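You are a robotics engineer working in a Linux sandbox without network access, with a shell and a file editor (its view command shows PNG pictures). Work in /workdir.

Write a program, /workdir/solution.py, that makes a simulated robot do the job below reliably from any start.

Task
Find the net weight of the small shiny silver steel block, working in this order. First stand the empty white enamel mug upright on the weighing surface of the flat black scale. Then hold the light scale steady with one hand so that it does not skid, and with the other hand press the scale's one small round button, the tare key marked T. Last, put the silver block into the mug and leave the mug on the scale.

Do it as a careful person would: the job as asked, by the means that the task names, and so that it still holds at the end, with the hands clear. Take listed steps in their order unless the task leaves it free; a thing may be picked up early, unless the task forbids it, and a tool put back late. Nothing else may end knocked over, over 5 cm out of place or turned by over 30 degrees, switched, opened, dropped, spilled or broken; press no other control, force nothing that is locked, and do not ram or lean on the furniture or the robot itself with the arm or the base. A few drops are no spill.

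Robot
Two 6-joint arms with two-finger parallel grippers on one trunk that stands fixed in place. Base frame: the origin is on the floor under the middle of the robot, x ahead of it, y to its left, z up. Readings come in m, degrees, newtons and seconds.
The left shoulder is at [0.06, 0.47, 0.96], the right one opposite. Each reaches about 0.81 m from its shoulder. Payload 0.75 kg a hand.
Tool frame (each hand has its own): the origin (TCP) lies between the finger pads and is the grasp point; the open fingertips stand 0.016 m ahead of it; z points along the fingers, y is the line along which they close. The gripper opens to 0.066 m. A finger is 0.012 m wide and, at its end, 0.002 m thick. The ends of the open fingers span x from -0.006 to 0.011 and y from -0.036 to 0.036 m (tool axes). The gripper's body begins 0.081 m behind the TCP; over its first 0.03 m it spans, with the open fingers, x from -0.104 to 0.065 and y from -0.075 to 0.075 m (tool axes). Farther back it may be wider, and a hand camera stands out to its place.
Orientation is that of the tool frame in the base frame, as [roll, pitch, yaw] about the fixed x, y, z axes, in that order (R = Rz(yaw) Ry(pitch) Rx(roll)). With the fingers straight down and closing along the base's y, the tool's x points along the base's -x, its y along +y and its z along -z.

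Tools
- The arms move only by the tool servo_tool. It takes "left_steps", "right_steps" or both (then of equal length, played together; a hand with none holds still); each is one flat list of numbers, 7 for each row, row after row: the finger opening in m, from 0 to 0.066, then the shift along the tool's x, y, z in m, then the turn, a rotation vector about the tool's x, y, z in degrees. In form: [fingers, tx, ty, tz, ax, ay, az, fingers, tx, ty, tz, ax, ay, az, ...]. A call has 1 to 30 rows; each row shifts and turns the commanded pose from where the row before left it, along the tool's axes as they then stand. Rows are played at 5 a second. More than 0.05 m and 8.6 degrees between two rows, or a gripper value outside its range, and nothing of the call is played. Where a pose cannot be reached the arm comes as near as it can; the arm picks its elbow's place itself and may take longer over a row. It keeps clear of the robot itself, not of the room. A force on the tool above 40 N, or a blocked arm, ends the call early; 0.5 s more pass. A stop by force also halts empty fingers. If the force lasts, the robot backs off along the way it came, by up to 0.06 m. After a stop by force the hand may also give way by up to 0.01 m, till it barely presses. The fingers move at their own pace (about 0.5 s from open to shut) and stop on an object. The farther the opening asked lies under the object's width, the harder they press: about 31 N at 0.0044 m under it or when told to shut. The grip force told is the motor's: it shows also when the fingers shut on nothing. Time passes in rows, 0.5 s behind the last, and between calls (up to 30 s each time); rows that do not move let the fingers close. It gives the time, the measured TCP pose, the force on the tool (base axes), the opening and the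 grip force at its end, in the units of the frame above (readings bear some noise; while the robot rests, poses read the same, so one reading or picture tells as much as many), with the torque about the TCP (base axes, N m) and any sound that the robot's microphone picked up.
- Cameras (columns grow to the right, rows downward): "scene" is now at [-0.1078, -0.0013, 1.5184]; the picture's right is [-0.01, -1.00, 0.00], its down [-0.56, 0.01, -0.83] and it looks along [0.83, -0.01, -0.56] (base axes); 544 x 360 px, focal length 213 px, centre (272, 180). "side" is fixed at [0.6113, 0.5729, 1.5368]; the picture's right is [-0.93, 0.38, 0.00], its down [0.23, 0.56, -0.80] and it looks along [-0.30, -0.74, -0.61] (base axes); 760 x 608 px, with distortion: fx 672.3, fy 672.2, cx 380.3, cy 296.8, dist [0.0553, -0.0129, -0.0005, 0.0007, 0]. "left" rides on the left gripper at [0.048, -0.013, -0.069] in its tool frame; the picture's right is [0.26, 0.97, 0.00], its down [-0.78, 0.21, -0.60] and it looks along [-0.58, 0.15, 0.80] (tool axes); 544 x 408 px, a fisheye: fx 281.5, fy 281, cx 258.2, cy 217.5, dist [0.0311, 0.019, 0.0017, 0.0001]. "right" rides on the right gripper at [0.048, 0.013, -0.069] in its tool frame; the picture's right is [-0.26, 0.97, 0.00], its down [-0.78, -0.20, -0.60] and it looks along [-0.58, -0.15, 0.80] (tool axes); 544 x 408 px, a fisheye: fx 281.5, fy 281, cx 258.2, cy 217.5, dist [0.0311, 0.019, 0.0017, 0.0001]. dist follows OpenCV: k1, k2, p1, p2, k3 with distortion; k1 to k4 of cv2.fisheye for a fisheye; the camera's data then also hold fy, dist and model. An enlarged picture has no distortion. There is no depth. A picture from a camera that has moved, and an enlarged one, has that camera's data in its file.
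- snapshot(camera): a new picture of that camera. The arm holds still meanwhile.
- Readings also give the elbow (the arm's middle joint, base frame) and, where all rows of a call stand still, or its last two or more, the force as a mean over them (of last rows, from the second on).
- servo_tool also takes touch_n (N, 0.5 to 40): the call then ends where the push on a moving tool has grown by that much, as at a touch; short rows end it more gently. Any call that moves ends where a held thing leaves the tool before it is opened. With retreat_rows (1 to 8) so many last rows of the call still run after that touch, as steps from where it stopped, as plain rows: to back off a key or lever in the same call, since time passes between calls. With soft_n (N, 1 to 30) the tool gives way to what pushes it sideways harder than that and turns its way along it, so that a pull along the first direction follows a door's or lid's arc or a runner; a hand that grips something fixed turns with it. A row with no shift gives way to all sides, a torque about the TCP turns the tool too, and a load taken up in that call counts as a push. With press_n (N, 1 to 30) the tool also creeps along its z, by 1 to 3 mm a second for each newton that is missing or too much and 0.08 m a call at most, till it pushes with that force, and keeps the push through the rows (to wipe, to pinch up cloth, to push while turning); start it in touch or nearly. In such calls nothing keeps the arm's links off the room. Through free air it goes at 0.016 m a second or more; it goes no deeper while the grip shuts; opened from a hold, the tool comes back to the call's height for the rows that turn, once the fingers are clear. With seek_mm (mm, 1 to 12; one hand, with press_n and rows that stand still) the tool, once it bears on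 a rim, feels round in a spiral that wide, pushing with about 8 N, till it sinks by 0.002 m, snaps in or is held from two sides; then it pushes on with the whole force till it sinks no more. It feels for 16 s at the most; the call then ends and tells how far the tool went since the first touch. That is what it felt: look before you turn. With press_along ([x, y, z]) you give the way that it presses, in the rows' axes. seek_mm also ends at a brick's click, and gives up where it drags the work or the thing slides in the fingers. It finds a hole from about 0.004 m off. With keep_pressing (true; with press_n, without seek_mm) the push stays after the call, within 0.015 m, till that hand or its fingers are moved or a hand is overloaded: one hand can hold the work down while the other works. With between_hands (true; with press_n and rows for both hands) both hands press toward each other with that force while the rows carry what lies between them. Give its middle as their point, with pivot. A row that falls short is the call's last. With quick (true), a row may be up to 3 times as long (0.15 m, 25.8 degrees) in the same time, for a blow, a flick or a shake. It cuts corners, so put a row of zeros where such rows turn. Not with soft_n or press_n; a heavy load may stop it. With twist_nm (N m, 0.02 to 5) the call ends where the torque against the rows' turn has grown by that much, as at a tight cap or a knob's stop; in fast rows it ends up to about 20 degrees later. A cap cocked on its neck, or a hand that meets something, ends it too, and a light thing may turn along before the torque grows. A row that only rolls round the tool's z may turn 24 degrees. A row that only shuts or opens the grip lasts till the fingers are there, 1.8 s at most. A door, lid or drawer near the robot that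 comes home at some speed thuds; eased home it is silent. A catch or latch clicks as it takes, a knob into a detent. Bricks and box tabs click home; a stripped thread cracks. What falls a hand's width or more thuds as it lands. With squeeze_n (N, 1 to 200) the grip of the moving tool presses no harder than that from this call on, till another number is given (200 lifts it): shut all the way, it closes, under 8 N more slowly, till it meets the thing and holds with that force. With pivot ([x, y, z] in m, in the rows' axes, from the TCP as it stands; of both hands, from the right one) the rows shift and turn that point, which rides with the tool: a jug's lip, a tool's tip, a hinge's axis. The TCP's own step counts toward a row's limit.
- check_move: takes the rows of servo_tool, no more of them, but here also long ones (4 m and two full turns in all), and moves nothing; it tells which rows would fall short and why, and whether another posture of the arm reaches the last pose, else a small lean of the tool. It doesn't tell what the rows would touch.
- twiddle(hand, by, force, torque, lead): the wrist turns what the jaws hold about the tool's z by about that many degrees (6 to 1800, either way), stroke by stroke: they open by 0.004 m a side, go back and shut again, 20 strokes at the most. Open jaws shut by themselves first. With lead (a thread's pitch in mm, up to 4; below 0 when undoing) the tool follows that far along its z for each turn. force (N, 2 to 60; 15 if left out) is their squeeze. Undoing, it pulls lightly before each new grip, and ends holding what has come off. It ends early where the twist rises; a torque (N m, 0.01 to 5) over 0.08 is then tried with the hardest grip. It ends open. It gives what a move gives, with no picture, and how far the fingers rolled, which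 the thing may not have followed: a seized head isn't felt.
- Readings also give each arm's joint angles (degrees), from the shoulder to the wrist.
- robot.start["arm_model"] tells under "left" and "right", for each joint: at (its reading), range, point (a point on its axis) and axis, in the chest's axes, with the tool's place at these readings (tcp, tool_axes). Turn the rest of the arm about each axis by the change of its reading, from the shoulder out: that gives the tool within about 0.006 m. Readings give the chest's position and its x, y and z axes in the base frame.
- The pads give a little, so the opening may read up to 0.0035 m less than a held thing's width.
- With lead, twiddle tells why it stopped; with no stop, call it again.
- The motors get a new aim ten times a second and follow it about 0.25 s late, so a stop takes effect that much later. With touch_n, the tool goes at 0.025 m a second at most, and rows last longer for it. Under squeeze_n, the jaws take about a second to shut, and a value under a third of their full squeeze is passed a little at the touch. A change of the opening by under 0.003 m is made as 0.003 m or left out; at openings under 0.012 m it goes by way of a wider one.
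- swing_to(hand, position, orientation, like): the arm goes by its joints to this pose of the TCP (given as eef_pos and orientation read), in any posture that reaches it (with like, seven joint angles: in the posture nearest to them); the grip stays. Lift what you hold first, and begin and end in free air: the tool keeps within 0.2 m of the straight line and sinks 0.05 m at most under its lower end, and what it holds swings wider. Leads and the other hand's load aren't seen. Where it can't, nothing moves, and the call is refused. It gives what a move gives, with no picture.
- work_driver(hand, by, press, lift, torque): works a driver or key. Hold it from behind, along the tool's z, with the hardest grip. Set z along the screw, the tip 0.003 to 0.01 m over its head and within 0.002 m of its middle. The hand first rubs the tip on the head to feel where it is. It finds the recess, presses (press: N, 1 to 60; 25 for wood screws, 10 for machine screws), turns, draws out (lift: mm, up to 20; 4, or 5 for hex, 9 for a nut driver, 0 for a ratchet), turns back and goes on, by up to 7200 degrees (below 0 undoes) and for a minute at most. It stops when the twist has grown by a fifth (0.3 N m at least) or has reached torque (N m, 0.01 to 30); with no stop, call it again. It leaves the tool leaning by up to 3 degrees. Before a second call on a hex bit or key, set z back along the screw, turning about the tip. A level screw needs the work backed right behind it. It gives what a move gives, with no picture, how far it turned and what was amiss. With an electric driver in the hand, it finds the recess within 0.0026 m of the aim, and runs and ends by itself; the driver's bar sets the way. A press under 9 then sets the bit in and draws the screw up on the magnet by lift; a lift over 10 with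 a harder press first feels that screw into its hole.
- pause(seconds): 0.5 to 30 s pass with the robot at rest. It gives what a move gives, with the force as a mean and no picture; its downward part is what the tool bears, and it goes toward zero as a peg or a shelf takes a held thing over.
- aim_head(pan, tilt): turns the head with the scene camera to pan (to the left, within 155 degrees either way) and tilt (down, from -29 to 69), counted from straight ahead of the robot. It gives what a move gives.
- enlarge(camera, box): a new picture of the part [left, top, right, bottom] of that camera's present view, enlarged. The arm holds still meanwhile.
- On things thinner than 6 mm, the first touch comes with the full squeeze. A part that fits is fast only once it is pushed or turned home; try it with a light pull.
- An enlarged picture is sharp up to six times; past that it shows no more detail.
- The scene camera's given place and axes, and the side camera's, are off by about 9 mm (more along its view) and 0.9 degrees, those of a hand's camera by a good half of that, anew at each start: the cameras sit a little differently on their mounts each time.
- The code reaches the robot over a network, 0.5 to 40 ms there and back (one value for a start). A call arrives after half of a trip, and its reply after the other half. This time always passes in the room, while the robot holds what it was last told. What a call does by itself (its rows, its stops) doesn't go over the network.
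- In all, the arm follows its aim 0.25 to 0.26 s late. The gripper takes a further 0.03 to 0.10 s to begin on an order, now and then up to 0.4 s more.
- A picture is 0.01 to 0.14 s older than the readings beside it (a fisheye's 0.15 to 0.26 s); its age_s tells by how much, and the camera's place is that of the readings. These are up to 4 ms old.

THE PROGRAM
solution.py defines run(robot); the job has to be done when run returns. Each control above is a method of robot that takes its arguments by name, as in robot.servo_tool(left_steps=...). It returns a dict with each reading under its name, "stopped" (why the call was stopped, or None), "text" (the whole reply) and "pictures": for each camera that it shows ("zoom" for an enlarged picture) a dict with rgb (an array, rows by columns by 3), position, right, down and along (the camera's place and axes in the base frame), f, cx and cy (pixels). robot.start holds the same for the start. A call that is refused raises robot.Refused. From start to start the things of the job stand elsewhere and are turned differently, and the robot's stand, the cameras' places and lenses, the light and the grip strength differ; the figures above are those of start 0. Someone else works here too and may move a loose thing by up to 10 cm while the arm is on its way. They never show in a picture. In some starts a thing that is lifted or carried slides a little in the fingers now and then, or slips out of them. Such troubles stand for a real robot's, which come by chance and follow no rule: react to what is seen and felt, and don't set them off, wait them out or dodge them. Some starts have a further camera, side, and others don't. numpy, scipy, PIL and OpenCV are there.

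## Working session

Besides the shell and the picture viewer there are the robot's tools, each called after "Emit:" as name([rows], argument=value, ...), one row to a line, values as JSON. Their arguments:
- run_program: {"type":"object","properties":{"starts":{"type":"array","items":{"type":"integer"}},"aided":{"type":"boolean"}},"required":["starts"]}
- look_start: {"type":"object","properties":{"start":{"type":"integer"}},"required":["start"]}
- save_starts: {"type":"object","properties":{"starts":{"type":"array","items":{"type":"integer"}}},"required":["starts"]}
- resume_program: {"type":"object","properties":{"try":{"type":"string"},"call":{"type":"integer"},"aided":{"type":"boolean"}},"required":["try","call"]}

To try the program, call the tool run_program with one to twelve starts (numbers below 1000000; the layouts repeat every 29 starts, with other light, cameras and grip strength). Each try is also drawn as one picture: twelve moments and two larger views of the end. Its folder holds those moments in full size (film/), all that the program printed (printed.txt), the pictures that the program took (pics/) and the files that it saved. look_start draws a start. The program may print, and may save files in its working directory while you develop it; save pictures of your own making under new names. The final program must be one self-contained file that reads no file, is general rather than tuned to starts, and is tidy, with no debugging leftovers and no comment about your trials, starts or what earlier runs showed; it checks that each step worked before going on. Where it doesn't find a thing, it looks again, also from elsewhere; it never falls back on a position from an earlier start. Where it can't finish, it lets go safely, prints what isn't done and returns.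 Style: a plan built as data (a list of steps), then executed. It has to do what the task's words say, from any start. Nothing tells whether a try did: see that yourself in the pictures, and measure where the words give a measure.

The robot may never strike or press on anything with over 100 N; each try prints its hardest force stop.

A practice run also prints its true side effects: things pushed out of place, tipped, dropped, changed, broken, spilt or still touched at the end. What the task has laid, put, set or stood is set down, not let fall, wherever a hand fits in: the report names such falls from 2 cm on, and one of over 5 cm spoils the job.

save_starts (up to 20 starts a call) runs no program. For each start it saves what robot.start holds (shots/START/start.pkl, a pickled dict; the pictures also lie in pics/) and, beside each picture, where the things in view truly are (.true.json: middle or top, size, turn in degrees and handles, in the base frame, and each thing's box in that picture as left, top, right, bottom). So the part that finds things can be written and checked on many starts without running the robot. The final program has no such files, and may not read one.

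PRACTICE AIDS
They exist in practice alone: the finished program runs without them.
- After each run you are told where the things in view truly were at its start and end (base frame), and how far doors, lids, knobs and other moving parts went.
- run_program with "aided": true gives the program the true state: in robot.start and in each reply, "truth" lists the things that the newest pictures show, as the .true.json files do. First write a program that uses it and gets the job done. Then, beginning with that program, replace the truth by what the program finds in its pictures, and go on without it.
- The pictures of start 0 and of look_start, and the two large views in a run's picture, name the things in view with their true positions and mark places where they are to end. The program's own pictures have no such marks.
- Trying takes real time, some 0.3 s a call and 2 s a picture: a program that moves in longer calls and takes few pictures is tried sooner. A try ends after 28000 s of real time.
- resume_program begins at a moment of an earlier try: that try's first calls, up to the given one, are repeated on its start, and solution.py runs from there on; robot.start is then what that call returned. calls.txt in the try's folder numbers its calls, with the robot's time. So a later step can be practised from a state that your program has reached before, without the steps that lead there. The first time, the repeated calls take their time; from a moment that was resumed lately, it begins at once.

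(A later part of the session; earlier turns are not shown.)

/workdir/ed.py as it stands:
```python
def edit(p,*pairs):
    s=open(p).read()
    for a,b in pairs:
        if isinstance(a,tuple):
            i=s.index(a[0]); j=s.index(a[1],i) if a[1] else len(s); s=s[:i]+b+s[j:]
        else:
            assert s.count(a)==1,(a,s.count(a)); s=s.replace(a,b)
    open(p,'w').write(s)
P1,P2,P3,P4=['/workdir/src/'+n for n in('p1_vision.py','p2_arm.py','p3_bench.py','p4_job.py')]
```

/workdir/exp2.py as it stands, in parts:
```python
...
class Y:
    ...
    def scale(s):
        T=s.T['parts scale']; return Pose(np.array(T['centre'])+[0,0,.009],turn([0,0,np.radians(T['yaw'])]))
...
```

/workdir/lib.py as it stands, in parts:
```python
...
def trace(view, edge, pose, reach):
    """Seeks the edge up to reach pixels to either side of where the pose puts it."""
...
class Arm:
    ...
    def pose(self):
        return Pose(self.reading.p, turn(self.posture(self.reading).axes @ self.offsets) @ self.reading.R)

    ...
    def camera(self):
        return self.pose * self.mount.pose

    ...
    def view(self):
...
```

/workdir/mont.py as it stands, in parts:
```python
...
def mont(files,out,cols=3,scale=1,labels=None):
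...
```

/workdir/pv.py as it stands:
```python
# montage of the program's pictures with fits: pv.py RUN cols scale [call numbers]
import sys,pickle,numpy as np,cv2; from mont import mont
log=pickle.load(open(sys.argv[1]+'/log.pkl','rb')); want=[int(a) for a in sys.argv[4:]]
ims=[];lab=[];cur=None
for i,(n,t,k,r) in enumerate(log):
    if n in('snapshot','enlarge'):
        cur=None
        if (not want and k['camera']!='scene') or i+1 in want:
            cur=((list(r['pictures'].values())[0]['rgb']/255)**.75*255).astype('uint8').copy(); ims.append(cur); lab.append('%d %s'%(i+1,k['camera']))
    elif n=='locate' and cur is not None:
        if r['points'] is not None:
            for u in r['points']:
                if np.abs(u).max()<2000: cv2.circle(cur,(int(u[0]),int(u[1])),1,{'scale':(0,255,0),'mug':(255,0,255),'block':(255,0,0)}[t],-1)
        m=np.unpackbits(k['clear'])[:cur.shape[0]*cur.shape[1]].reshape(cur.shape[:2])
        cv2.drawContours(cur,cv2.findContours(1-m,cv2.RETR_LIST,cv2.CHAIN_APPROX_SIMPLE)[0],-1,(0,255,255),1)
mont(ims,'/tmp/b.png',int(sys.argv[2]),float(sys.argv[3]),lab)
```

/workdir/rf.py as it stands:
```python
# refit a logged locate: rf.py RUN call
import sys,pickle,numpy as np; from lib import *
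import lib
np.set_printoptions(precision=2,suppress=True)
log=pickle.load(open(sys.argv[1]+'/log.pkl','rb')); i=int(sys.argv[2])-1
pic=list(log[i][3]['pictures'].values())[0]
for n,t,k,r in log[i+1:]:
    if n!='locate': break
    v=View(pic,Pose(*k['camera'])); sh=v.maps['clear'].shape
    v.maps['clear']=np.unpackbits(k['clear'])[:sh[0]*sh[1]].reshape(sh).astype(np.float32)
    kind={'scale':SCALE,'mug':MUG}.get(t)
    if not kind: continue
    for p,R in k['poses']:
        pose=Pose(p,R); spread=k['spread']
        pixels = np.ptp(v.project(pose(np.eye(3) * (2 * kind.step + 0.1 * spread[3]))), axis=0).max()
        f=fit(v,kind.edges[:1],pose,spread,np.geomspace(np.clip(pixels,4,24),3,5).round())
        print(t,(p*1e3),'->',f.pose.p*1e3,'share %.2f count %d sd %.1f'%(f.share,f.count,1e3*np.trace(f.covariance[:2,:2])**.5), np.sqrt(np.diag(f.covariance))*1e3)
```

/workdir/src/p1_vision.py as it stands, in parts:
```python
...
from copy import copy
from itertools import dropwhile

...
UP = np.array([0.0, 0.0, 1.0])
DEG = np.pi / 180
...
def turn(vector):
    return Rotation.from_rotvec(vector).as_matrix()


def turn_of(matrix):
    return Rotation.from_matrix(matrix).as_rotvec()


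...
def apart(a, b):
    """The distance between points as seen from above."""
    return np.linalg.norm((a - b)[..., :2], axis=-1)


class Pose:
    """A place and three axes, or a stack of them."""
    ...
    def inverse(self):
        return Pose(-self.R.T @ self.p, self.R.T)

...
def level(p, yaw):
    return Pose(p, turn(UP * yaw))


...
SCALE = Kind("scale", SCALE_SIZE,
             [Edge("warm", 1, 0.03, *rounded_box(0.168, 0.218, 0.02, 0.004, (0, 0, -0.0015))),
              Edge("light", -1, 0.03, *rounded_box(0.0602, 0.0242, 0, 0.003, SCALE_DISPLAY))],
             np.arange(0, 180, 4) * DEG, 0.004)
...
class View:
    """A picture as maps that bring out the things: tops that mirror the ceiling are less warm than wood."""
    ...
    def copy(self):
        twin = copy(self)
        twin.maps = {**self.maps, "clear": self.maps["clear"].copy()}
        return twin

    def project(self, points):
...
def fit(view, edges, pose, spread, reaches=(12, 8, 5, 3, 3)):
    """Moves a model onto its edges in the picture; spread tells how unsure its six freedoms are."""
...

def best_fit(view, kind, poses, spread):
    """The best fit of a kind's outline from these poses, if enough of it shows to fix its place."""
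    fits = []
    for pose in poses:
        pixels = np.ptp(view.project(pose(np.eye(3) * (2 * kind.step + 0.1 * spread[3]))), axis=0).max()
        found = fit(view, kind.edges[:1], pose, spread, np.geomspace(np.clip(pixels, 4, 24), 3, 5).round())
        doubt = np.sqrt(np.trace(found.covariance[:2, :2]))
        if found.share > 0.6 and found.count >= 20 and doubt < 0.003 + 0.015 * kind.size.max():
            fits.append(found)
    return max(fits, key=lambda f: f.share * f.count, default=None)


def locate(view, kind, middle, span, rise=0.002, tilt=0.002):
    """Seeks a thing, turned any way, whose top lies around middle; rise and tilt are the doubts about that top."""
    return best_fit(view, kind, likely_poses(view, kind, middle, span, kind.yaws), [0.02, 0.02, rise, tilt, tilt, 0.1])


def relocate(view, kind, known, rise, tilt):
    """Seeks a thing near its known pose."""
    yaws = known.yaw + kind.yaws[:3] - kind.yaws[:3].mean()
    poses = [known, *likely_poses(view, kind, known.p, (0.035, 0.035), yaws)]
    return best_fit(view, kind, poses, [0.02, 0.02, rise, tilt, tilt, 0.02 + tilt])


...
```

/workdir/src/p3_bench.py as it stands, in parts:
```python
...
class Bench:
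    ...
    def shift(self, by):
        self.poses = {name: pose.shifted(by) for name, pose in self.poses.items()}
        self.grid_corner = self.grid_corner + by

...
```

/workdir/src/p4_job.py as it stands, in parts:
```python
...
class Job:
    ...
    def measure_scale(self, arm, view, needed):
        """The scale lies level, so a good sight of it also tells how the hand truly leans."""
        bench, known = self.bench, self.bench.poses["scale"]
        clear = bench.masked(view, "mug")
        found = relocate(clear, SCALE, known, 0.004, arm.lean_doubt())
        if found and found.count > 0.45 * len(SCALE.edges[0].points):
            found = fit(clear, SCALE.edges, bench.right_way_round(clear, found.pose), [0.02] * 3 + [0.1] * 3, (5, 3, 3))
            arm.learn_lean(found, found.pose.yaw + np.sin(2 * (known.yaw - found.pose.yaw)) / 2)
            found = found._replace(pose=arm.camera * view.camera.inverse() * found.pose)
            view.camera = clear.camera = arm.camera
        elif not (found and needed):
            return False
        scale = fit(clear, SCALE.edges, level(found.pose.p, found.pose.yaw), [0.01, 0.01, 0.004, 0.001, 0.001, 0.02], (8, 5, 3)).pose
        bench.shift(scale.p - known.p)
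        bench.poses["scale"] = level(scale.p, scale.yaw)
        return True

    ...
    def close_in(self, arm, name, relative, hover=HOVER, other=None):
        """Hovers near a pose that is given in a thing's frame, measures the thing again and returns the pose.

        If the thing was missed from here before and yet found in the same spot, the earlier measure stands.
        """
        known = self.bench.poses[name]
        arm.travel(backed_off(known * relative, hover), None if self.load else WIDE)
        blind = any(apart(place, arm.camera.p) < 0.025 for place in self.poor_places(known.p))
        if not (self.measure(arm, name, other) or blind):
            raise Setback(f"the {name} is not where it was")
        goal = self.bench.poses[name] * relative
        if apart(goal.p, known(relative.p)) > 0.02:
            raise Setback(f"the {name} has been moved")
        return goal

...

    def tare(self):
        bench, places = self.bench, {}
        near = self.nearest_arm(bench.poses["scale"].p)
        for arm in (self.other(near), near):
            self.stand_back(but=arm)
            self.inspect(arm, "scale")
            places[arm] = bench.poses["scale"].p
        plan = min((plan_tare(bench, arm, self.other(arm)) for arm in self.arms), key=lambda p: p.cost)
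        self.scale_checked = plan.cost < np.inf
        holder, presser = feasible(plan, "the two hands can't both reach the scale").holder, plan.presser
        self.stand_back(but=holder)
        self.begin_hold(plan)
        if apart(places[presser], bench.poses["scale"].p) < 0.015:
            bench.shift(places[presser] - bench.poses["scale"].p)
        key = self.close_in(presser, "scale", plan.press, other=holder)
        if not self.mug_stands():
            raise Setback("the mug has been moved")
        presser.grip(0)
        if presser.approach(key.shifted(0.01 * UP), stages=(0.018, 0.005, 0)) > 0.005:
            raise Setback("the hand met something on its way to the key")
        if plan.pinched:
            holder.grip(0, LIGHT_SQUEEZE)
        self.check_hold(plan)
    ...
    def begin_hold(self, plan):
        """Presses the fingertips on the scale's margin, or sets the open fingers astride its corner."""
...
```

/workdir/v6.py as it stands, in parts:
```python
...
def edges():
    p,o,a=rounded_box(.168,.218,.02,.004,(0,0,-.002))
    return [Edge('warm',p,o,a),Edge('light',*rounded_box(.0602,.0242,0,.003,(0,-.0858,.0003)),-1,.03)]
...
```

```bash
cd /workdir && ./nv runs/022_start64 104 123; ./nv runs/022_start64 | awk '$1>205 && $1<270' | cut -c1-90; python3 pv.py runs/022_start64 2 1 94 110 121 196; python3 rf.py runs/022_start64 110 | grep ^scale
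```

```text
104 105.0 nudge l miss [-1.6 -0.1 0.2] sag [-1.6 -0.2 -8.1] rot [ 0. -0.2 -0.4] F [-22.2, 5.2, -12.1] w 0.0658
108 115.8 nudge r miss [ 0.4 1.6 -5.4] sag [ 2.7 -1.4 -3.2] rot [-0.3 0.3 0.2] F [1.1, 3.2, 6.1] w 0.0661
108 115.8 travel r[t56 r40 s0.556] [439.6 124.2 956.4] sag [ 2.7 -1.4 -3.2] rot [-0.3 0.3 0.2]
111 116.8 locate scale 0.79 94/180 sd 1.7
111 116.8 lean r seen [-0.4 0.9 -3.4] sd [0.2 0.1 0.3] offs [-0.1 -0.3 1.8 0.3 3.2]
112 116.8 locate mug None
112 116.8 MEASURE r scale ok scale [-16.9 14.3 3.6] 3.6 mug [-18.6 15.1 5. ] -3.0 block [-19.9 10.7 4.4] -0.9
113 118.2 nudge r miss [-0.5 2.5 1.3] sag [ 2.2 -3.5 -12.4] rot [ 0.2 -0.2 0.2] F [-10.8, -23.4, 1.8] w 0.0661
114 119.3 nudge r miss [-1.3 0.8 1.5] sag [ -3.1 -2.8 -12.6] rot [ 0.6 -0.3 0.2] F [-10.4, -21.9, 2.5] w 0.0661
115 120.3 nudge r miss [ 0.5 -0.2 0.6] sag [ -2.7 -2.8 -11.8] rot [0.2 0.1 0. ] F [-12.0, -24.9, 1.6] w 0.0661
116 121.2 nudge r miss [ 0.3 -0. -0.4] sag [ -2.8 -2.7 -12.5] rot [ 0. 0.1 -0. ] F [-12.1, -24.3, 2.0] w 0.0661
119 126.9 nudge l miss [ 2.9 -2.4 4. ] sag [ 3.4 -0.6 -16.4] rot [ 0.1 -0.2 0. ] F [15.9, -8.7, 3.8] w 0.0658
119 126.9 travel l[t30 r12 s0.523] [563.8 177.4 986.2] sag [ 3.4 -0.6 -16.4] rot [ 0.1 -0.2 0. ]
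122 127.9 locate scale 0.84 54/180 sd 4.8
123 127.9 locate mug 1.00 25/88 sd 0.8
123 127.9 MEASURE l scale ok scale [ 0.1 -1.1 -2.9] 1.0 mug [ 1.1 1. -4.2] -3.0 block [-2.8 -4.7 -2.1] -0.9
123 127.9 SETBACK the scale has been moved
211 240.0 MEASURE r scale ok scale [ 4.4 -0.1 -1.7] 1.2 mug [ 0.8 1.1 -3.6] -1.0 block [ 1
218 248.2 MEASURE l scale ok scale [ 1.3 0.5 -4.4] 1.0 mug [-0.5 1.3 -3. ] -1.0 block [-1.
218 248.2 plan Tare 10.4 right True
227 262.8 MEASURE r scale ok scale [-15.8 10. 5.1] 1.8 mug [-17.6 10.9 6.6] -1.0 block [-1
239 274.8 MEASURE l scale ok scale [-0.1 -1.2 -2.8] 1.1 mug [ 0.5 0.8 -3.8] -1.0 block [-3
240 276.6 grip l (0,) w 0.0 26.6 
245 285.1 grip r (0, 2) w 0.0392 3.3 
246 286.1 READ hold True w 0.0392 bear -18.7 scale [533. 240. 918.]
251 291.9 !! servo_tool None : click
251 291.9 READ press l True miss [ 1.8 0.1 -1.2] bear -0.8 F [5.4, -3.5, 8.6] scale [533. 
253 294.1 READ hold True w 0.0388 bear -18.6 scale [533. 240. 918.]
254 295.4 grip r (0.066,) w 0.0658 0.1 
264 309.1 SURVEY scale [-12.3 28.2 0. ] 1.1 mug [-12.9 28.7 -0.2] -1.0 block [-15.2 24.4 0
scale [534.32 240.31 913.55] -> [518.29 233.61 923.41] share 0.85 count 82 sd 1.9 [1.4  1.35 0.5  3.99 3.8  7.05]
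scale [530.32 268.31 913.55] -> [529.01 269.67 915.04] share 0.79 count 94 sd 1.7 [1.29 1.06 0.55 2.96 2.99 5.38]
scale [534.32 240.31 913.55] -> [518.29 233.61 923.41] share 0.85 count 82 sd 1.9 [1.4  1.35 0.5  3.99 3.8  7.05]
scale [502.32 264.31 913.55] -> [503.21 258.03 920.12] share 0.55 count 66 sd 1.1 [0.63 0.85 0.31 2.21 2.18 4.11]
```

View /tmp/b.png

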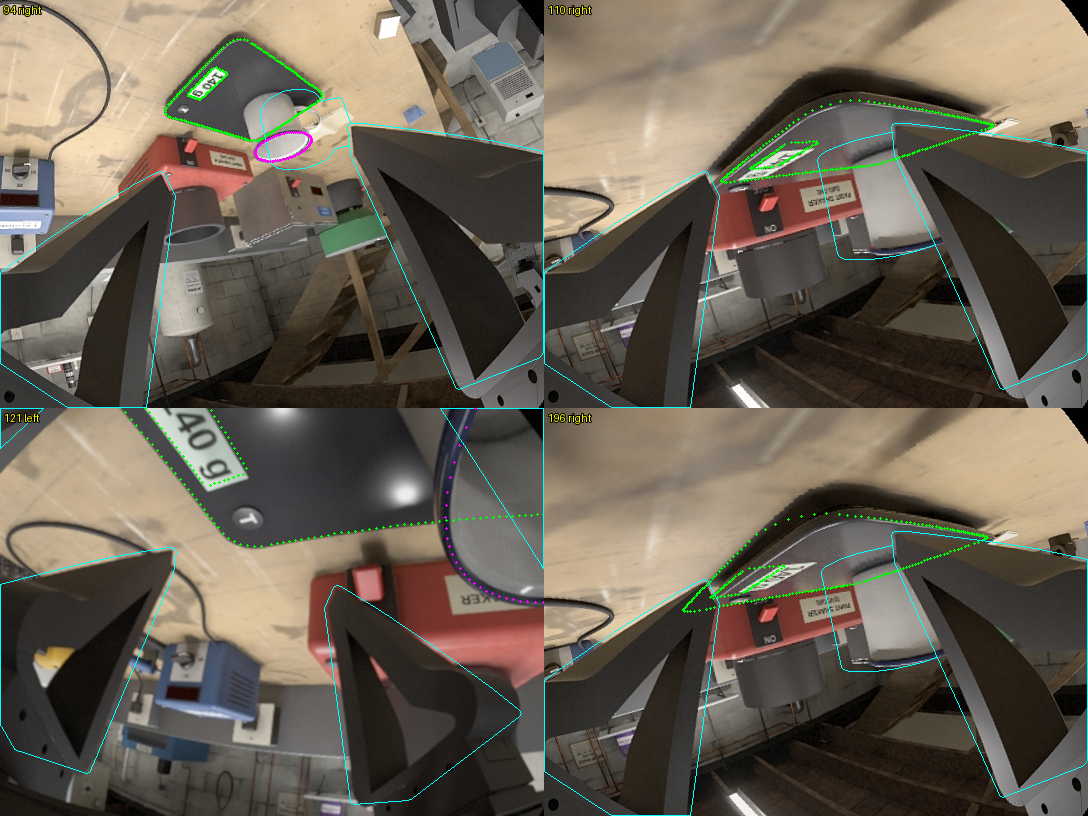

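```bash
cd /workdir && cat > el.py <<'EOF'
import sys,glob,pickle,re,numpy as np
rows=[]
for d in sorted(sum((glob.glob('runs/%s_*'%a) for a in sys.argv[1:]),[])):
    try: log=pickle.load(open(d+'/log.pkl','rb'))
    except: continue
    for l in open(d+'/notes.txt'):
        m=re.match(r'\s*(\d+)\s+\S+\s+MEASURE (\w) scale (ok|FAILED) scale \[([^]]*)\] (\S+)',l)
        if not m: continue
        i=int(m[1])-1
        while not(log[i][0]=='locate' and log[i][1]=='scale'): i-=1
        k=log[i][2]; c=k['camera'][0]-k['poses'][0][0]; e=np.array(m[4].split(),float)
        rows.append((np.degrees(np.arctan2(c[2],np.hypot(*c[:2]))),c[2]*1e3,np.hypot(*e[:2]),e[2],float(m[5]),m[2],m[3],d[5:],i))
rows.sort()
for r in rows:
    if r[0]<28 or r[2]>7 or abs(r[3])>7 or r[6]!='ok': print('el %4.1f h %3.0f err %4.1f z %5.1f yaw %4.1f %s %s %s %d'%r)
for a in range(10,90,10):
    e=np.array([r[2:4] for r in rows if a<=r[0]<a+10]); print(a,len(e),len(e) and (np.sqrt((e**2).mean(0))).round(1))
EOF
python3 el.py 019 020 021 022
```

```text
el  7.5 h  32 err  5.5 z   0.5 yaw -0.7 r ok 021_start34 146
el  8.0 h  33 err  8.7 z  -1.2 yaw -0.5 r ok 022_start57 101
el  9.4 h  38 err 28.4 z   8.1 yaw  2.4 r ok 022_start64 196
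el 10.0 h  41 err 22.1 z   3.6 yaw  3.6 r ok 022_start64 110
el 10.2 h  42 err 21.1 z   3.9 yaw  3.1 r ok 022_start64 153
el 10.6 h  44 err  3.0 z   0.0 yaw -0.4 r ok 021_start34 97
el 12.6 h  50 err 18.7 z   5.1 yaw  1.8 r ok 022_start64 225
el 12.8 h  45 err  1.1 z   5.5 yaw -0.1 r ok 022_start39 112
el 16.2 h  66 err  9.9 z   2.7 yaw -0.9 l ok 021_start34 270
el 16.5 h  62 err  5.0 z  -2.3 yaw -0.1 r ok 021_start20 67
el 17.8 h  60 err  5.5 z   6.0 yaw  0.4 r ok 021_start30 141
el 18.5 h  70 err  5.5 z  -2.5 yaw -1.2 r ok 022_start61 101
el 20.9 h  59 err  5.6 z   4.6 yaw  0.0 r ok 022_start65 109
el 21.6 h  67 err  2.2 z  -4.7 yaw -1.6 r ok 022_start60 139
el 21.7 h  71 err  0.4 z  -1.4 yaw  1.7 r ok 021_start23 120
el 22.9 h  77 err  8.8 z  -0.9 yaw -1.1 r ok 022_start58 121
el 23.3 h  89 err  6.2 z  -1.4 yaw  1.3 r ok 022_start62 70
el 24.3 h  97 err  7.9 z   0.9 yaw -0.7 r ok 021_start47 66
el 24.3 h 144 err  1.0 z  -1.7 yaw  0.1 r ok 021_start34 140
el 24.8 h 147 err 18.8 z  16.1 yaw -1.2 r ok 021_start34 91
el 26.7 h  96 err  2.6 z  -2.2 yaw -1.3 l ok 022_start60 128
el 33.7 h 150 err 11.6 z  -5.1 yaw -1.8 r ok 022_start58 13
el 34.4 h 154 err 12.5 z  -6.1 yaw -1.4 r ok 022_start58 90
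el 37.2 h 113 err  7.3 z  -2.8 yaw  0.8 l ok 021_start23 105
el 41.8 h 133 err  8.3 z   3.1 yaw  1.7 l ok 022_start62 82
el 45.4 h 195 err  7.2 z  -1.9 yaw -0.6 r ok 021_start47 120
el 45.6 h 197 err  8.3 z  -2.8 yaw -2.4 r ok 022_start60 113
el 45.8 h 197 err  9.2 z  -4.0 yaw -2.5 r ok 022_start60 33
el 53.0 h 121 err  1.4 z  -1.5 yaw  0.7 l FAILED 021_start39 19
el 53.5 h 124 err  1.1 z  -1.4 yaw  0.5 l FAILED 021_start39 39
el 54.1 h 173 err  7.0 z  -8.0 yaw  1.1 l ok 021_start23 50
el 54.3 h 174 err  7.7 z  -5.6 yaw  0.9 l ok 021_start23 99
el 55.5 h 181 err  7.3 z  -5.2 yaw  0.6 l ok 021_start23 153
el 63.9 h 106 err  0.6 z  -2.9 yaw -0.7 l FAILED 021_start34 164
el 63.9 h 105 err  1.8 z  -4.5 yaw -0.4 l FAILED 021_start34 115
el 85.0 h 214 err  3.8 z  -7.5 yaw  0.7 l ok 022_start62 13
el 85.2 h 215 err  2.1 z  -7.2 yaw -0.2 l ok 021_start30 190
el 85.3 h 219 err  0.5 z  -7.3 yaw -0.1 l ok 021_start30 13
10 9 [12.8  3.9]
20 10 [7.6 5.8]
30 24 [5.3 2.7]
40 23 [4.7 2.8]
50 15 [3.6 3.4]
60 15 [1.4 3.1]
70 2 [1.  2.6]
80 42 [2.2 3.8]
```

```bash
cd /workdir && cat > ds.py <<'EOF'
# dataset of hand looks at the scale
import sys,glob,pickle,numpy as np
out=[]
for d in sorted(sum((glob.glob('runs/%s_*'%a) for a in sys.argv[1:]),[])):
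    try: log=pickle.load(open(d+'/log.pkl','rb'))
    except: continue
    T={}
    for i,(n,t,k,r) in enumerate(log):
        if n!='locate':
            tt=r.get('truth') or []
            T.update({o['name']:o for o in (tt['things'] if isinstance(tt,dict) else tt)})
        elif t=='scale' and log[i-1][0]=='snapshot' and log[i-1][2]['camera']!='scene' and 'parts scale' in T and len(k['poses'])==4:
            pic=list(log[i-1][3]['pictures'].values())[0]
            out.append(dict(run=d[5:],call=i,side=log[i-1][2]['camera'],pic=pic,k=k,true=(T['parts scale']['centre'],T['parts scale']['yaw'])))
pickle.dump(out,open('/tmp/ds.pkl','wb')); print(len(out))
EOF
python3 ds.py 017 018 019 020 021 022
cat > t11.py <<'EOF'
import pickle,sys; from lib import *
np.set_printoptions(precision=1,suppress=True,linewidth=170)
D=pickle.load(open('/tmp/ds.pkl','rb'))
def mk(d):
    k=d['k']; v=View(d['pic'],Pose(*k['camera'])); sh=v.maps['clear'].shape
    v.maps['clear']=np.unpackbits(k['clear'])[:sh[0]*sh[1]].reshape(sh).astype(np.float32)
    known=Pose(*k['poses'][0]); c=v.camera.p-known.p
    return v,known,k['spread'],np.degrees(np.arctan2(c[2],np.hypot(*c[:2]))),level([*d['true'][0][:2],.918],d['true'][1]*DEG)
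if __name__=='__main__':
  from mont import mont
  ims=[];lab=[]
  for d in D:
    v,known,spread,el,true=mk(d)
    if el<14 and len(ims)<6:
        im=((d['pic']['rgb']/255)**.7*255).astype('uint8'); w=np.clip(v.maps['warm']*300+60,0,255).astype('uint8')
        px=v.project(known(SCALE.edges[0].points)); x0,y0=np.maximum(px.min(0).astype(int)-[10,45],0)
        both=np.vstack([im[y0:y0+130,x0:x0+330],np.dstack([w]*3)[y0:y0+130,x0:x0+330]]); both=cv2.resize(both,(330,260))
        ims.append(both); lab.append('%s %d'%(d['run'][4:],d['call']))
  mont(ims,'/tmp/b.png',3,1.4,lab)
EOF
python3 t11.py
```

```text
337
```

View /tmp/b.png

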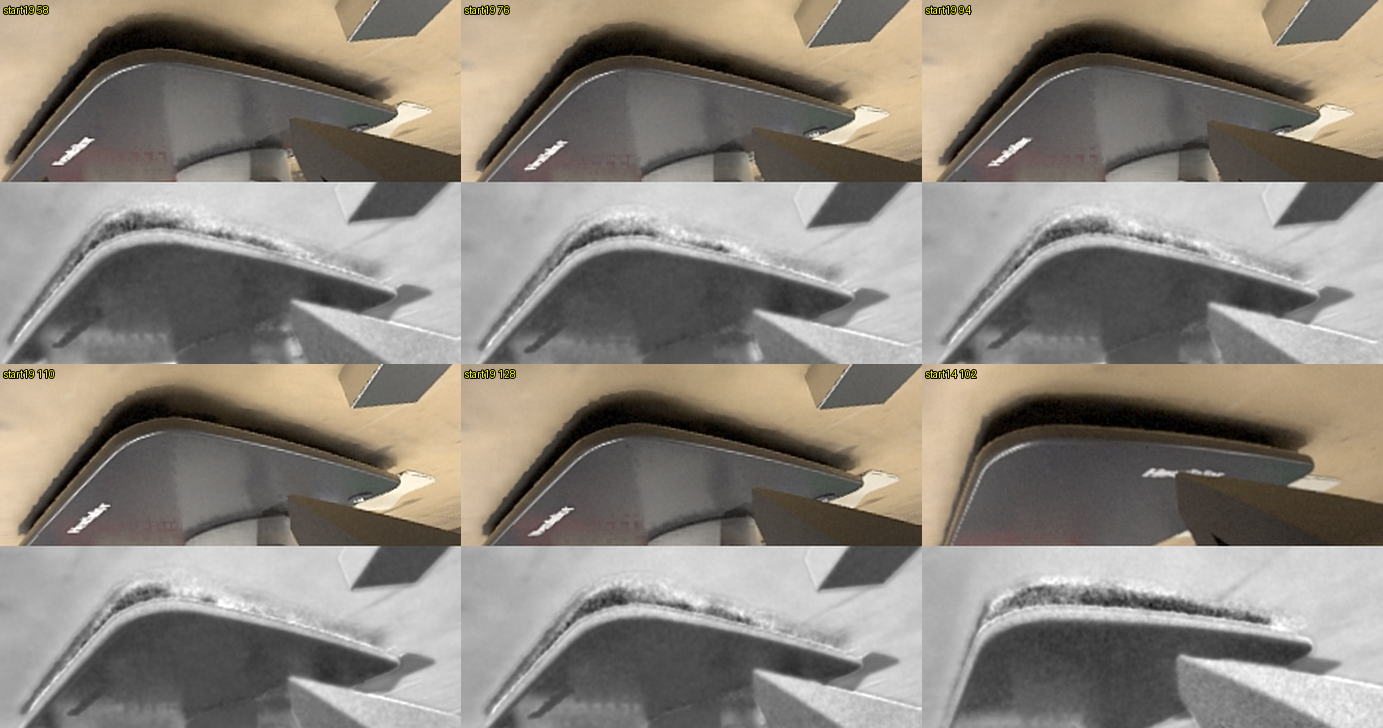

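```bash
cd /workdir && cat > t12.py <<'EOF'
from t11 import *
from multiprocessing import Pool
def one(d):
    out=[]
    for ks in (0,11,17,23):
        v,known,spread,el,true=mk(d)
        if ks: v.maps['warm']=cv2.morphologyEx(v.maps['warm'],cv2.MORPH_CLOSE,cv2.getStructuringElement(cv2.MORPH_ELLIPSE,(ks,ks)))
        f=relocate(v,SCALE,known,spread[2],spread[3])
        if not f: out.append((0,0,99,99)); continue
        g=fit(v,SCALE.edges,f.pose,[.02]*3+[.1]*3 if f.count>81 else [.01,.01,.004,.01,.01,.02],(5,3,3))
        near=true.inverse()(v.camera.p).clip([-.06,-.085,0],[.06,.085,0])
        # error with the tilt taken out about the camera
        fix=turn(turn_of(turn(UP*g.pose.yaw)@g.pose.R.T)) if f.count>81 else np.eye(3)
        e=v.camera.p+fix@(g.pose(near)-v.camera.p)-true(near)
        out.append((g.share,g.count,np.hypot(*e[:2])*1e3,e[2]*1e3))
    return d['run'],d['call'],el,np.array(out)
with Pool(8) as p: R=p.map(one,D)
for r in sorted(R,key=lambda r:r[2]):
    if np.ptp(r[3][:,2])>3 or np.ptp(r[3][:,3])>3: print(r[0],r[1],'el%d'%r[2],*['| %.2f %3d %4.1f %4.1f'%tuple(x) for x in r[3]])
A=np.array([r[3] for r in R]); print('share',A[:,:,0].mean(0)*100,'count',A[:,:,1].mean(0),'fail',(A[:,:,0]==0).sum(0))
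EOF
nproc; time python3 t12.py
```

```text
2
021_start34 146 el7 | 0.94 183  2.8 -1.2 | 0.83 161  2.4 -2.0 | 0.74 143  4.1 -1.9 | 0.00   0 99.0 99.0
022_start64 196 el9 | 0.72 102 18.8  3.3 | 0.54  93 19.8 -2.0 | 0.00   0 99.0 99.0 | 0.00   0 99.0 99.0
022_start64 110 el10 | 0.58 102 25.4 -7.3 | 0.91 150 15.0  0.2 | 0.84 137 14.7  1.1 | 0.00   0 99.0 99.0
022_start64 153 el10 | 0.59 103 25.7 -7.6 | 0.65 106 11.4  0.5 | 0.67 108 10.9  0.2 | 0.00   0 99.0 99.0
021_start34 97 el10 | 0.88 170  7.2 -2.2 | 0.87 168  7.3 -2.1 | 0.61 119 25.3 17.0 | 0.58 113 26.9 18.6
017_start19 58 el12 | 0.92  96 10.9  7.2 | 0.89  93 11.8  8.1 | 0.82  85 11.2  7.9 | 0.77  81  6.0  2.4
017_start19 94 el13 | 0.99  97  4.6  2.3 | 0.91  90 13.8  8.5 | 0.90  91  6.2  4.1 | 0.84  85  5.5  4.3
017_start19 128 el13 | 0.99  97  3.9  2.4 | 0.92  89  6.1  4.3 | 0.89  87  6.1  4.6 | 0.81  80  9.4  4.5
017_start19 76 el13 | 0.98 104  3.4  2.3 | 0.86  92 13.2  9.3 | 0.87  92  5.3  4.5 | 0.78  83  9.4  5.1
018_start14 82 el19 | 0.98 205  4.4 -7.3 | 0.97 202  3.8 -5.7 | 0.94 197  3.2 -3.6 | 0.93 194  3.9 -6.2
021_start47 25 el20 | 0.98 181 10.5 -12.9 | 0.98 181 10.2 -12.7 | 0.98 181  9.5 -12.3 | 0.96 177  7.1 -10.7
022_start61 25 el22 | 0.70 105 15.3  5.9 | 0.00   0 99.0 99.0 | 0.00   0 99.0 99.0 | 0.00   0 99.0 99.0
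022_start60 45 el23 | 0.99 119  2.6 -5.2 | 0.98 118  2.6 -5.7 | 0.96 115  2.5 -4.8 | 0.77  92  5.7 -7.4
021_start34 140 el24 | 1.00 198  1.2  0.2 | 0.98 195  1.3  0.5 | 0.96 190  1.4  1.0 | 0.76 153 17.5 20.2
021_start23 62 el25 | 0.93 175  9.1  0.8 | 0.96 182  8.9  0.7 | 0.88 166  5.8 -3.6 | 0.89 167  5.8 -3.5
019_start23 62 el25 | 0.91 172  5.8 -3.9 | 0.97 183  8.7  0.1 | 0.89 168  5.6 -3.7 | 0.89 168  5.7 -3.8
022_start57 55 el26 | 1.00 133  6.0 -1.8 | 0.99 132  5.8 -1.3 | 0.79 107  5.7  1.9 | 0.79 107  4.7  0.6
022_start61 162 el26 | 1.00  43 11.9  2.9 | 1.00  43 11.9  2.9 | 1.00  43 11.8  2.7 | 0.73  32  8.8 -1.3
021_start34 223 el27 | 0.45  52  5.2 -1.4 | 0.00   0 99.0 99.0 | 0.00   0 99.0 99.0 | 0.00   0 99.0 99.0
022_start58 25 el28 | 0.84 139 21.9 -18.1 | 0.00   0 99.0 99.0 | 0.00   0 99.0 99.0 | 0.00   0 99.0 99.0
021_start23 90 el33 | 1.00 130  8.2 -3.4 | 1.00 130  8.2 -3.3 | 1.00 130  8.2 -3.5 | 0.90 117  3.8  4.0
019_start20 63 el34 | 1.00 187  4.5 -3.2 | 1.00 187  4.4 -3.2 | 1.00 187  4.5 -2.3 | 0.94 175  4.7  1.3
019_start20 127 el34 | 1.00 186  4.5 -4.9 | 1.00 186  4.5 -5.0 | 0.98 182  4.6 -3.5 | 0.93 174  4.7 -0.9
019_start5 94 el35 | 1.00 175  3.1 -2.3 | 0.98 172  3.6 -3.4 | 0.97 172  9.7 -4.8 | 0.94 167 10.9 -4.5
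022_start64 94 el35 | 0.96 192  5.5 -1.0 | 0.96 191  4.0 -1.3 | 0.97 191  2.4 -0.3 | 0.94 186  1.6 -0.6
019_start20 291 el35 | 1.00 186  4.2 -4.4 | 1.00 186  4.2 -4.3 | 1.00 186  4.3 -3.5 | 0.94 175  4.4 -0.3
019_start20 240 el35 | 1.00 185  4.3 -4.5 | 1.00 185  4.3 -4.5 | 1.00 185  4.4 -4.0 | 0.94 175  4.5 -1.3
022_start57 49 el38 | 1.00  66  5.3 -1.2 | 1.00  66  5.1 -1.2 | 1.00  64  2.5  0.6 | 0.92  60  6.2 -0.8
021_start30 197 el44 | 1.00  52  6.9  0.9 | 1.00  52  6.8  1.0 | 1.00  52  6.0  1.1 | 0.65  47 25.5  0.9
021_start47 120 el45 | 0.99 120 16.8 -9.0 | 0.98 118 18.3 -10.0 | 0.98 118 18.4 -10.1 | 0.97 117 19.8 -10.6
018_start14 177 el54 | 0.99 174  7.8  0.9 | 0.99 174  7.6  0.8 | 0.67 123 31.8 -0.9 | 0.67 123 31.7 -0.8
021_start30 217 el68 | 0.00   0 99.0 99.0 | 1.00  91  1.5 -4.2 | 1.00  91  1.4 -4.2 | 0.76  69 17.5 -4.0
share [86.1 85.4 84.5 82.5] count [111.3 110.1 108.8 105.9] fail [36 38 39 42]
real	0m53.325s
user	1m44.709s
sys	0m0.487s
```

```bash
cd /workdir && cat > t12.py <<'EOF'
from t11 import *
import lib
from multiprocessing import Pool
def all_fit(view, kind, poses, spread):
    fits = []
    for pose in poses:
        pixels = np.ptp(view.project(pose(np.eye(3) * (2 * kind.step + 0.1 * spread[3]))), axis=0).max()
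        found = fit(view, kind.edges, pose, spread, np.geomspace(np.clip(pixels, 4, 24), 3, 5).round())
        doubt = np.sqrt(np.trace(found.covariance[:2, :2]))
        if found.share > 0.6 and found.count >= 20 and doubt < 0.003 + 0.015 * kind.size.max():
            fits.append(found)
    return max(fits, key=lambda f: f.share * f.count, default=None)
orig=lib.best_fit
def one(d):
    out=[]
    for bf in (orig,all_fit):
        lib.best_fit=bf
        v,known,spread,el,true=mk(d)
        f=relocate(v,SCALE,known,spread[2],spread[3])
        if not f: out.append((0,0,99,99)); continue
        big=f.count>(81 if bf is orig else 105)
        g=fit(v,SCALE.edges,f.pose,[.02]*3+[.1]*3 if big else [.01,.01,.004,.01,.01,.02],(5,3,3))
        near=true.inverse()(v.camera.p).clip([-.06,-.085,0],[.06,.085,0])
        fix=turn(turn_of(turn(UP*g.pose.yaw)@g.pose.R.T)) if big else np.eye(3)
        e=v.camera.p+fix@(g.pose(near)-v.camera.p)-true(near)
        out.append((g.share,g.count,np.hypot(*e[:2])*1e3,e[2]*1e3))
    return d['run'],d['call'],el,np.array(out)
with Pool(2) as p: R=p.map(one,D)
for r in sorted(R,key=lambda r:r[2]):
    a=r[3]
    if a[:,0].max()>0 and (a[:,0].min()<.88 or np.hypot(a[:,2],a[:,3]).max()>13): print(r[0],r[1],'el%d'%r[2],*['| %.2f %3d %4.1f %4.1f'%tuple(x) for x in r[3]])
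A=np.array([r[3] for r in R]); print('share',A[:,:,0].mean(0)*100,'count',A[:,:,1].mean(0),'fail',(A[:,:,0]==0).sum(0))
EOF
time python3 t12.py
```

```text
022_start64 196 el9 | 0.72 102 18.8  3.3 | 0.94 153 14.7  0.7
022_start64 110 el10 | 0.58 102 25.4 -7.3 | 0.94 154 15.3 -0.0
022_start64 153 el10 | 0.59 103 25.7 -7.6 | 0.95 157 15.2  0.2
021_start34 97 el10 | 0.88 170  7.2 -2.2 | 0.60 117 21.0 12.8
022_start64 225 el12 | 0.95 165 14.8  0.6 | 0.95 165 14.8  0.6
017_start19 58 el12 | 0.92  96 10.9  7.2 | 0.92  96 11.5  5.5
019_start20 184 el15 | 0.86 158  5.1 -3.5 | 0.87 161  5.1 -3.2
019_start20 297 el16 | 0.85 158  5.2 -3.6 | 0.87 163  5.1 -3.3
019_start20 133 el16 | 0.84 158  5.4 -3.6 | 0.88 165  5.3 -3.2
021_start20 67 el16 | 0.76 136  7.7 -6.2 | 0.97 174  4.5 -2.9
019_start20 69 el16 | 0.78 146  5.4 -4.2 | 0.84 158  5.2 -3.7
019_start20 348 el17 | 0.80 150  5.8 -3.9 | 0.94 175  5.6 -2.9
021_start47 25 el20 | 0.98 181 10.5 -12.9 | 0.98 181 10.5 -12.9
022_start60 139 el21 | 0.82  89  5.5 -4.5 | 0.97 107  3.0 -7.0
018_start14 39 el22 | 0.78 122  6.3  4.0 | 0.96 152  1.9 -2.8
018_start14 19 el22 | 0.80 123  4.6 -0.4 | 1.00 158  1.0 -3.1
022_start61 25 el22 | 0.70 105 15.3  5.9 | 0.68  98 13.9  4.0
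021_start34 91 el24 | 0.83 166 17.6 20.5 | 0.83 166 17.6 20.5
021_start30 25 el26 | 0.00   0 99.0 99.0 | 1.00  90  6.0  1.6
021_start34 223 el27 | 0.45  52  5.2 -1.4 | 0.00   0 99.0 99.0
022_start65 183 el27 | 0.00   0 99.0 99.0 | 1.00  90  1.2  1.6
022_start58 25 el28 | 0.84 139 21.9 -18.1 | 1.00 167  2.9 -5.9
022_start39 195 el28 | 0.76  44  2.7  0.0 | 0.76  44  2.7  0.0
022_start60 19 el29 | 0.98 134  6.7 -5.3 | 0.98 135  4.3 -14.4
022_start58 13 el33 | 1.00 219 15.0  2.1 | 0.00   0 99.0 99.0
021_start30 19 el34 | 0.83  85  1.3 -2.6 | 0.81  83  3.8  0.6
022_start60 39 el38 | 1.00 105 13.4 -0.9 | 1.00 106 14.4  0.5
021_start47 126 el42 | 0.00   0 99.0 99.0 | 0.72  33 32.7 -2.5
021_start47 60 el45 | 1.00 109 15.9 -9.0 | 1.00 109 15.8 -8.9
021_start47 120 el45 | 0.99 120 16.8 -9.0 | 0.98 119 16.9 -9.1
019_start20 368 el62 | 0.87  46  2.6  3.8 | 0.87  47  2.2  4.6
021_start30 171 el65 | 0.82 128  4.0 -6.5 | 0.82 128  4.0 -6.5
022_start64 275 el65 | 0.82 119  3.3 -3.2 | 0.82 119  3.4 -3.2
022_start64 269 el65 | 0.78 114  3.1 -3.4 | 0.78 114  3.1 -3.4
021_start34 191 el66 | 0.83 134  0.7 -3.4 | 0.83 134  0.7 -3.4
019_start5 217 el66 | 0.80 123  0.7 -2.1 | 0.80 123  0.6 -2.1
019_start5 148 el66 | 0.81 124  0.8 -2.2 | 0.81 124  0.8 -2.2
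021_start20 112 el66 | 0.88 108  1.1  2.8 | 0.88 108  2.4  2.8
022_start57 146 el66 | 0.84 117  3.7 -0.3 | 0.84 117  3.7 -0.3
021_start30 217 el68 | 0.00   0 99.0 99.0 | 1.00  91  0.9 -4.0
021_start20 84 el72 | 0.83  60  1.2  4.2 | 0.83  60  1.3  4.3
share [86.1 87.2] count [111.3 112.3] fail [36 34]
real	0m27.701s
user	0m52.927s
sys	0m0.416s
```

```bash
cd /workdir && cat > /tmp/e.py <<'EOF'
from ed import *
edit(P1,
("from itertools import dropwhile","from itertools import dropwhile, product"),
(("def best_fit(","def locate("),'''def best_fit(view, kind, poses, spread):
    """The best fit from these poses, with or without the kind's inner edge, if enough shows to fix its place."""
    fits = []
    for pose, last in product(poses, range(len(kind.edges))):
        pixels = np.ptp(view.project(pose(np.eye(3) * (2 * kind.step + 0.1 * spread[3]))), axis=0).max()
        found = fit(view, kind.edges[:last + 1], pose, spread, np.geomspace(np.clip(pixels, 4, 24), 3, 5).round())
        doubt = np.sqrt(np.trace(found.covariance[:2, :2]))
        if found.share > 0.6 and found.count >= 20 and doubt < 0.003 + 0.015 * kind.size.max():
            fits.append(found)
    return max(fits, key=lambda f: f.share * f.count, default=None)


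'''))
edit(P4,
("found.count > 0.45 * len(SCALE.edges[0].points)","found.count > 0.55 * len(SCALE.edges[0].points)"),
("        if apart(goal.p, known(relative.p)) > 0.02:","        if apart(goal.p, known(relative.p)) > 0.025:"),
("""        self.begin_hold(plan)
        if apart(places[presser], bench.poses["scale"].p) < 0.015:
            bench.shift(places[presser] - bench.poses["scale"].p)
""","""        bench.shift(places[holder] - bench.poses["scale"].p)
        self.begin_hold(plan)
        bench.shift(places[presser] - bench.poses["scale"].p)
"""),
("""    def tare(self):
""","""    def tare(self):
        \"\"\"Each hand errs in its own way, so each goes by the place where it has itself seen the scale.\"\"\"
"""))
EOF
python3 /tmp/e.py && ./mk dev && cat > rh.py <<'EOF'
# head reading of the display at a call, and false blocks
import sys,pickle,numpy as np,cv2; from lib import *
log=pickle.load(open(sys.argv[1]+'/log.pkl','rb'))
ims=[]
for i,(n,t,k,r) in enumerate(log):
    if n=='enlarge': ims.append((i,r['pictures']['zoom']['rgb'].copy()))
    elif n=='locate' and ims and i-ims[-1][0]<10 and r['points'] is not None and t=='block':
        for u in r['points']: cv2.circle(ims[-1][1],(int(u[0]),int(u[1])),1,(255,0,0),-1)
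cv2.imwrite(sys.argv[2],np.hstack([cv2.resize(a[1],(544,360)) for a in ims[-2:]])[...,::-1])
EOF
python3 rh.py runs/022_start61 /tmp/1.png; python3 rh.py runs/022_start39 /tmp/2.png; python3 -c "
import cv2,numpy as np
cv2.imwrite('/tmp/b.png',np.vstack([cv2.imread('/tmp/%d.png'%c) for c in (1,2)]))"
```

```text
1438 lib.py
```

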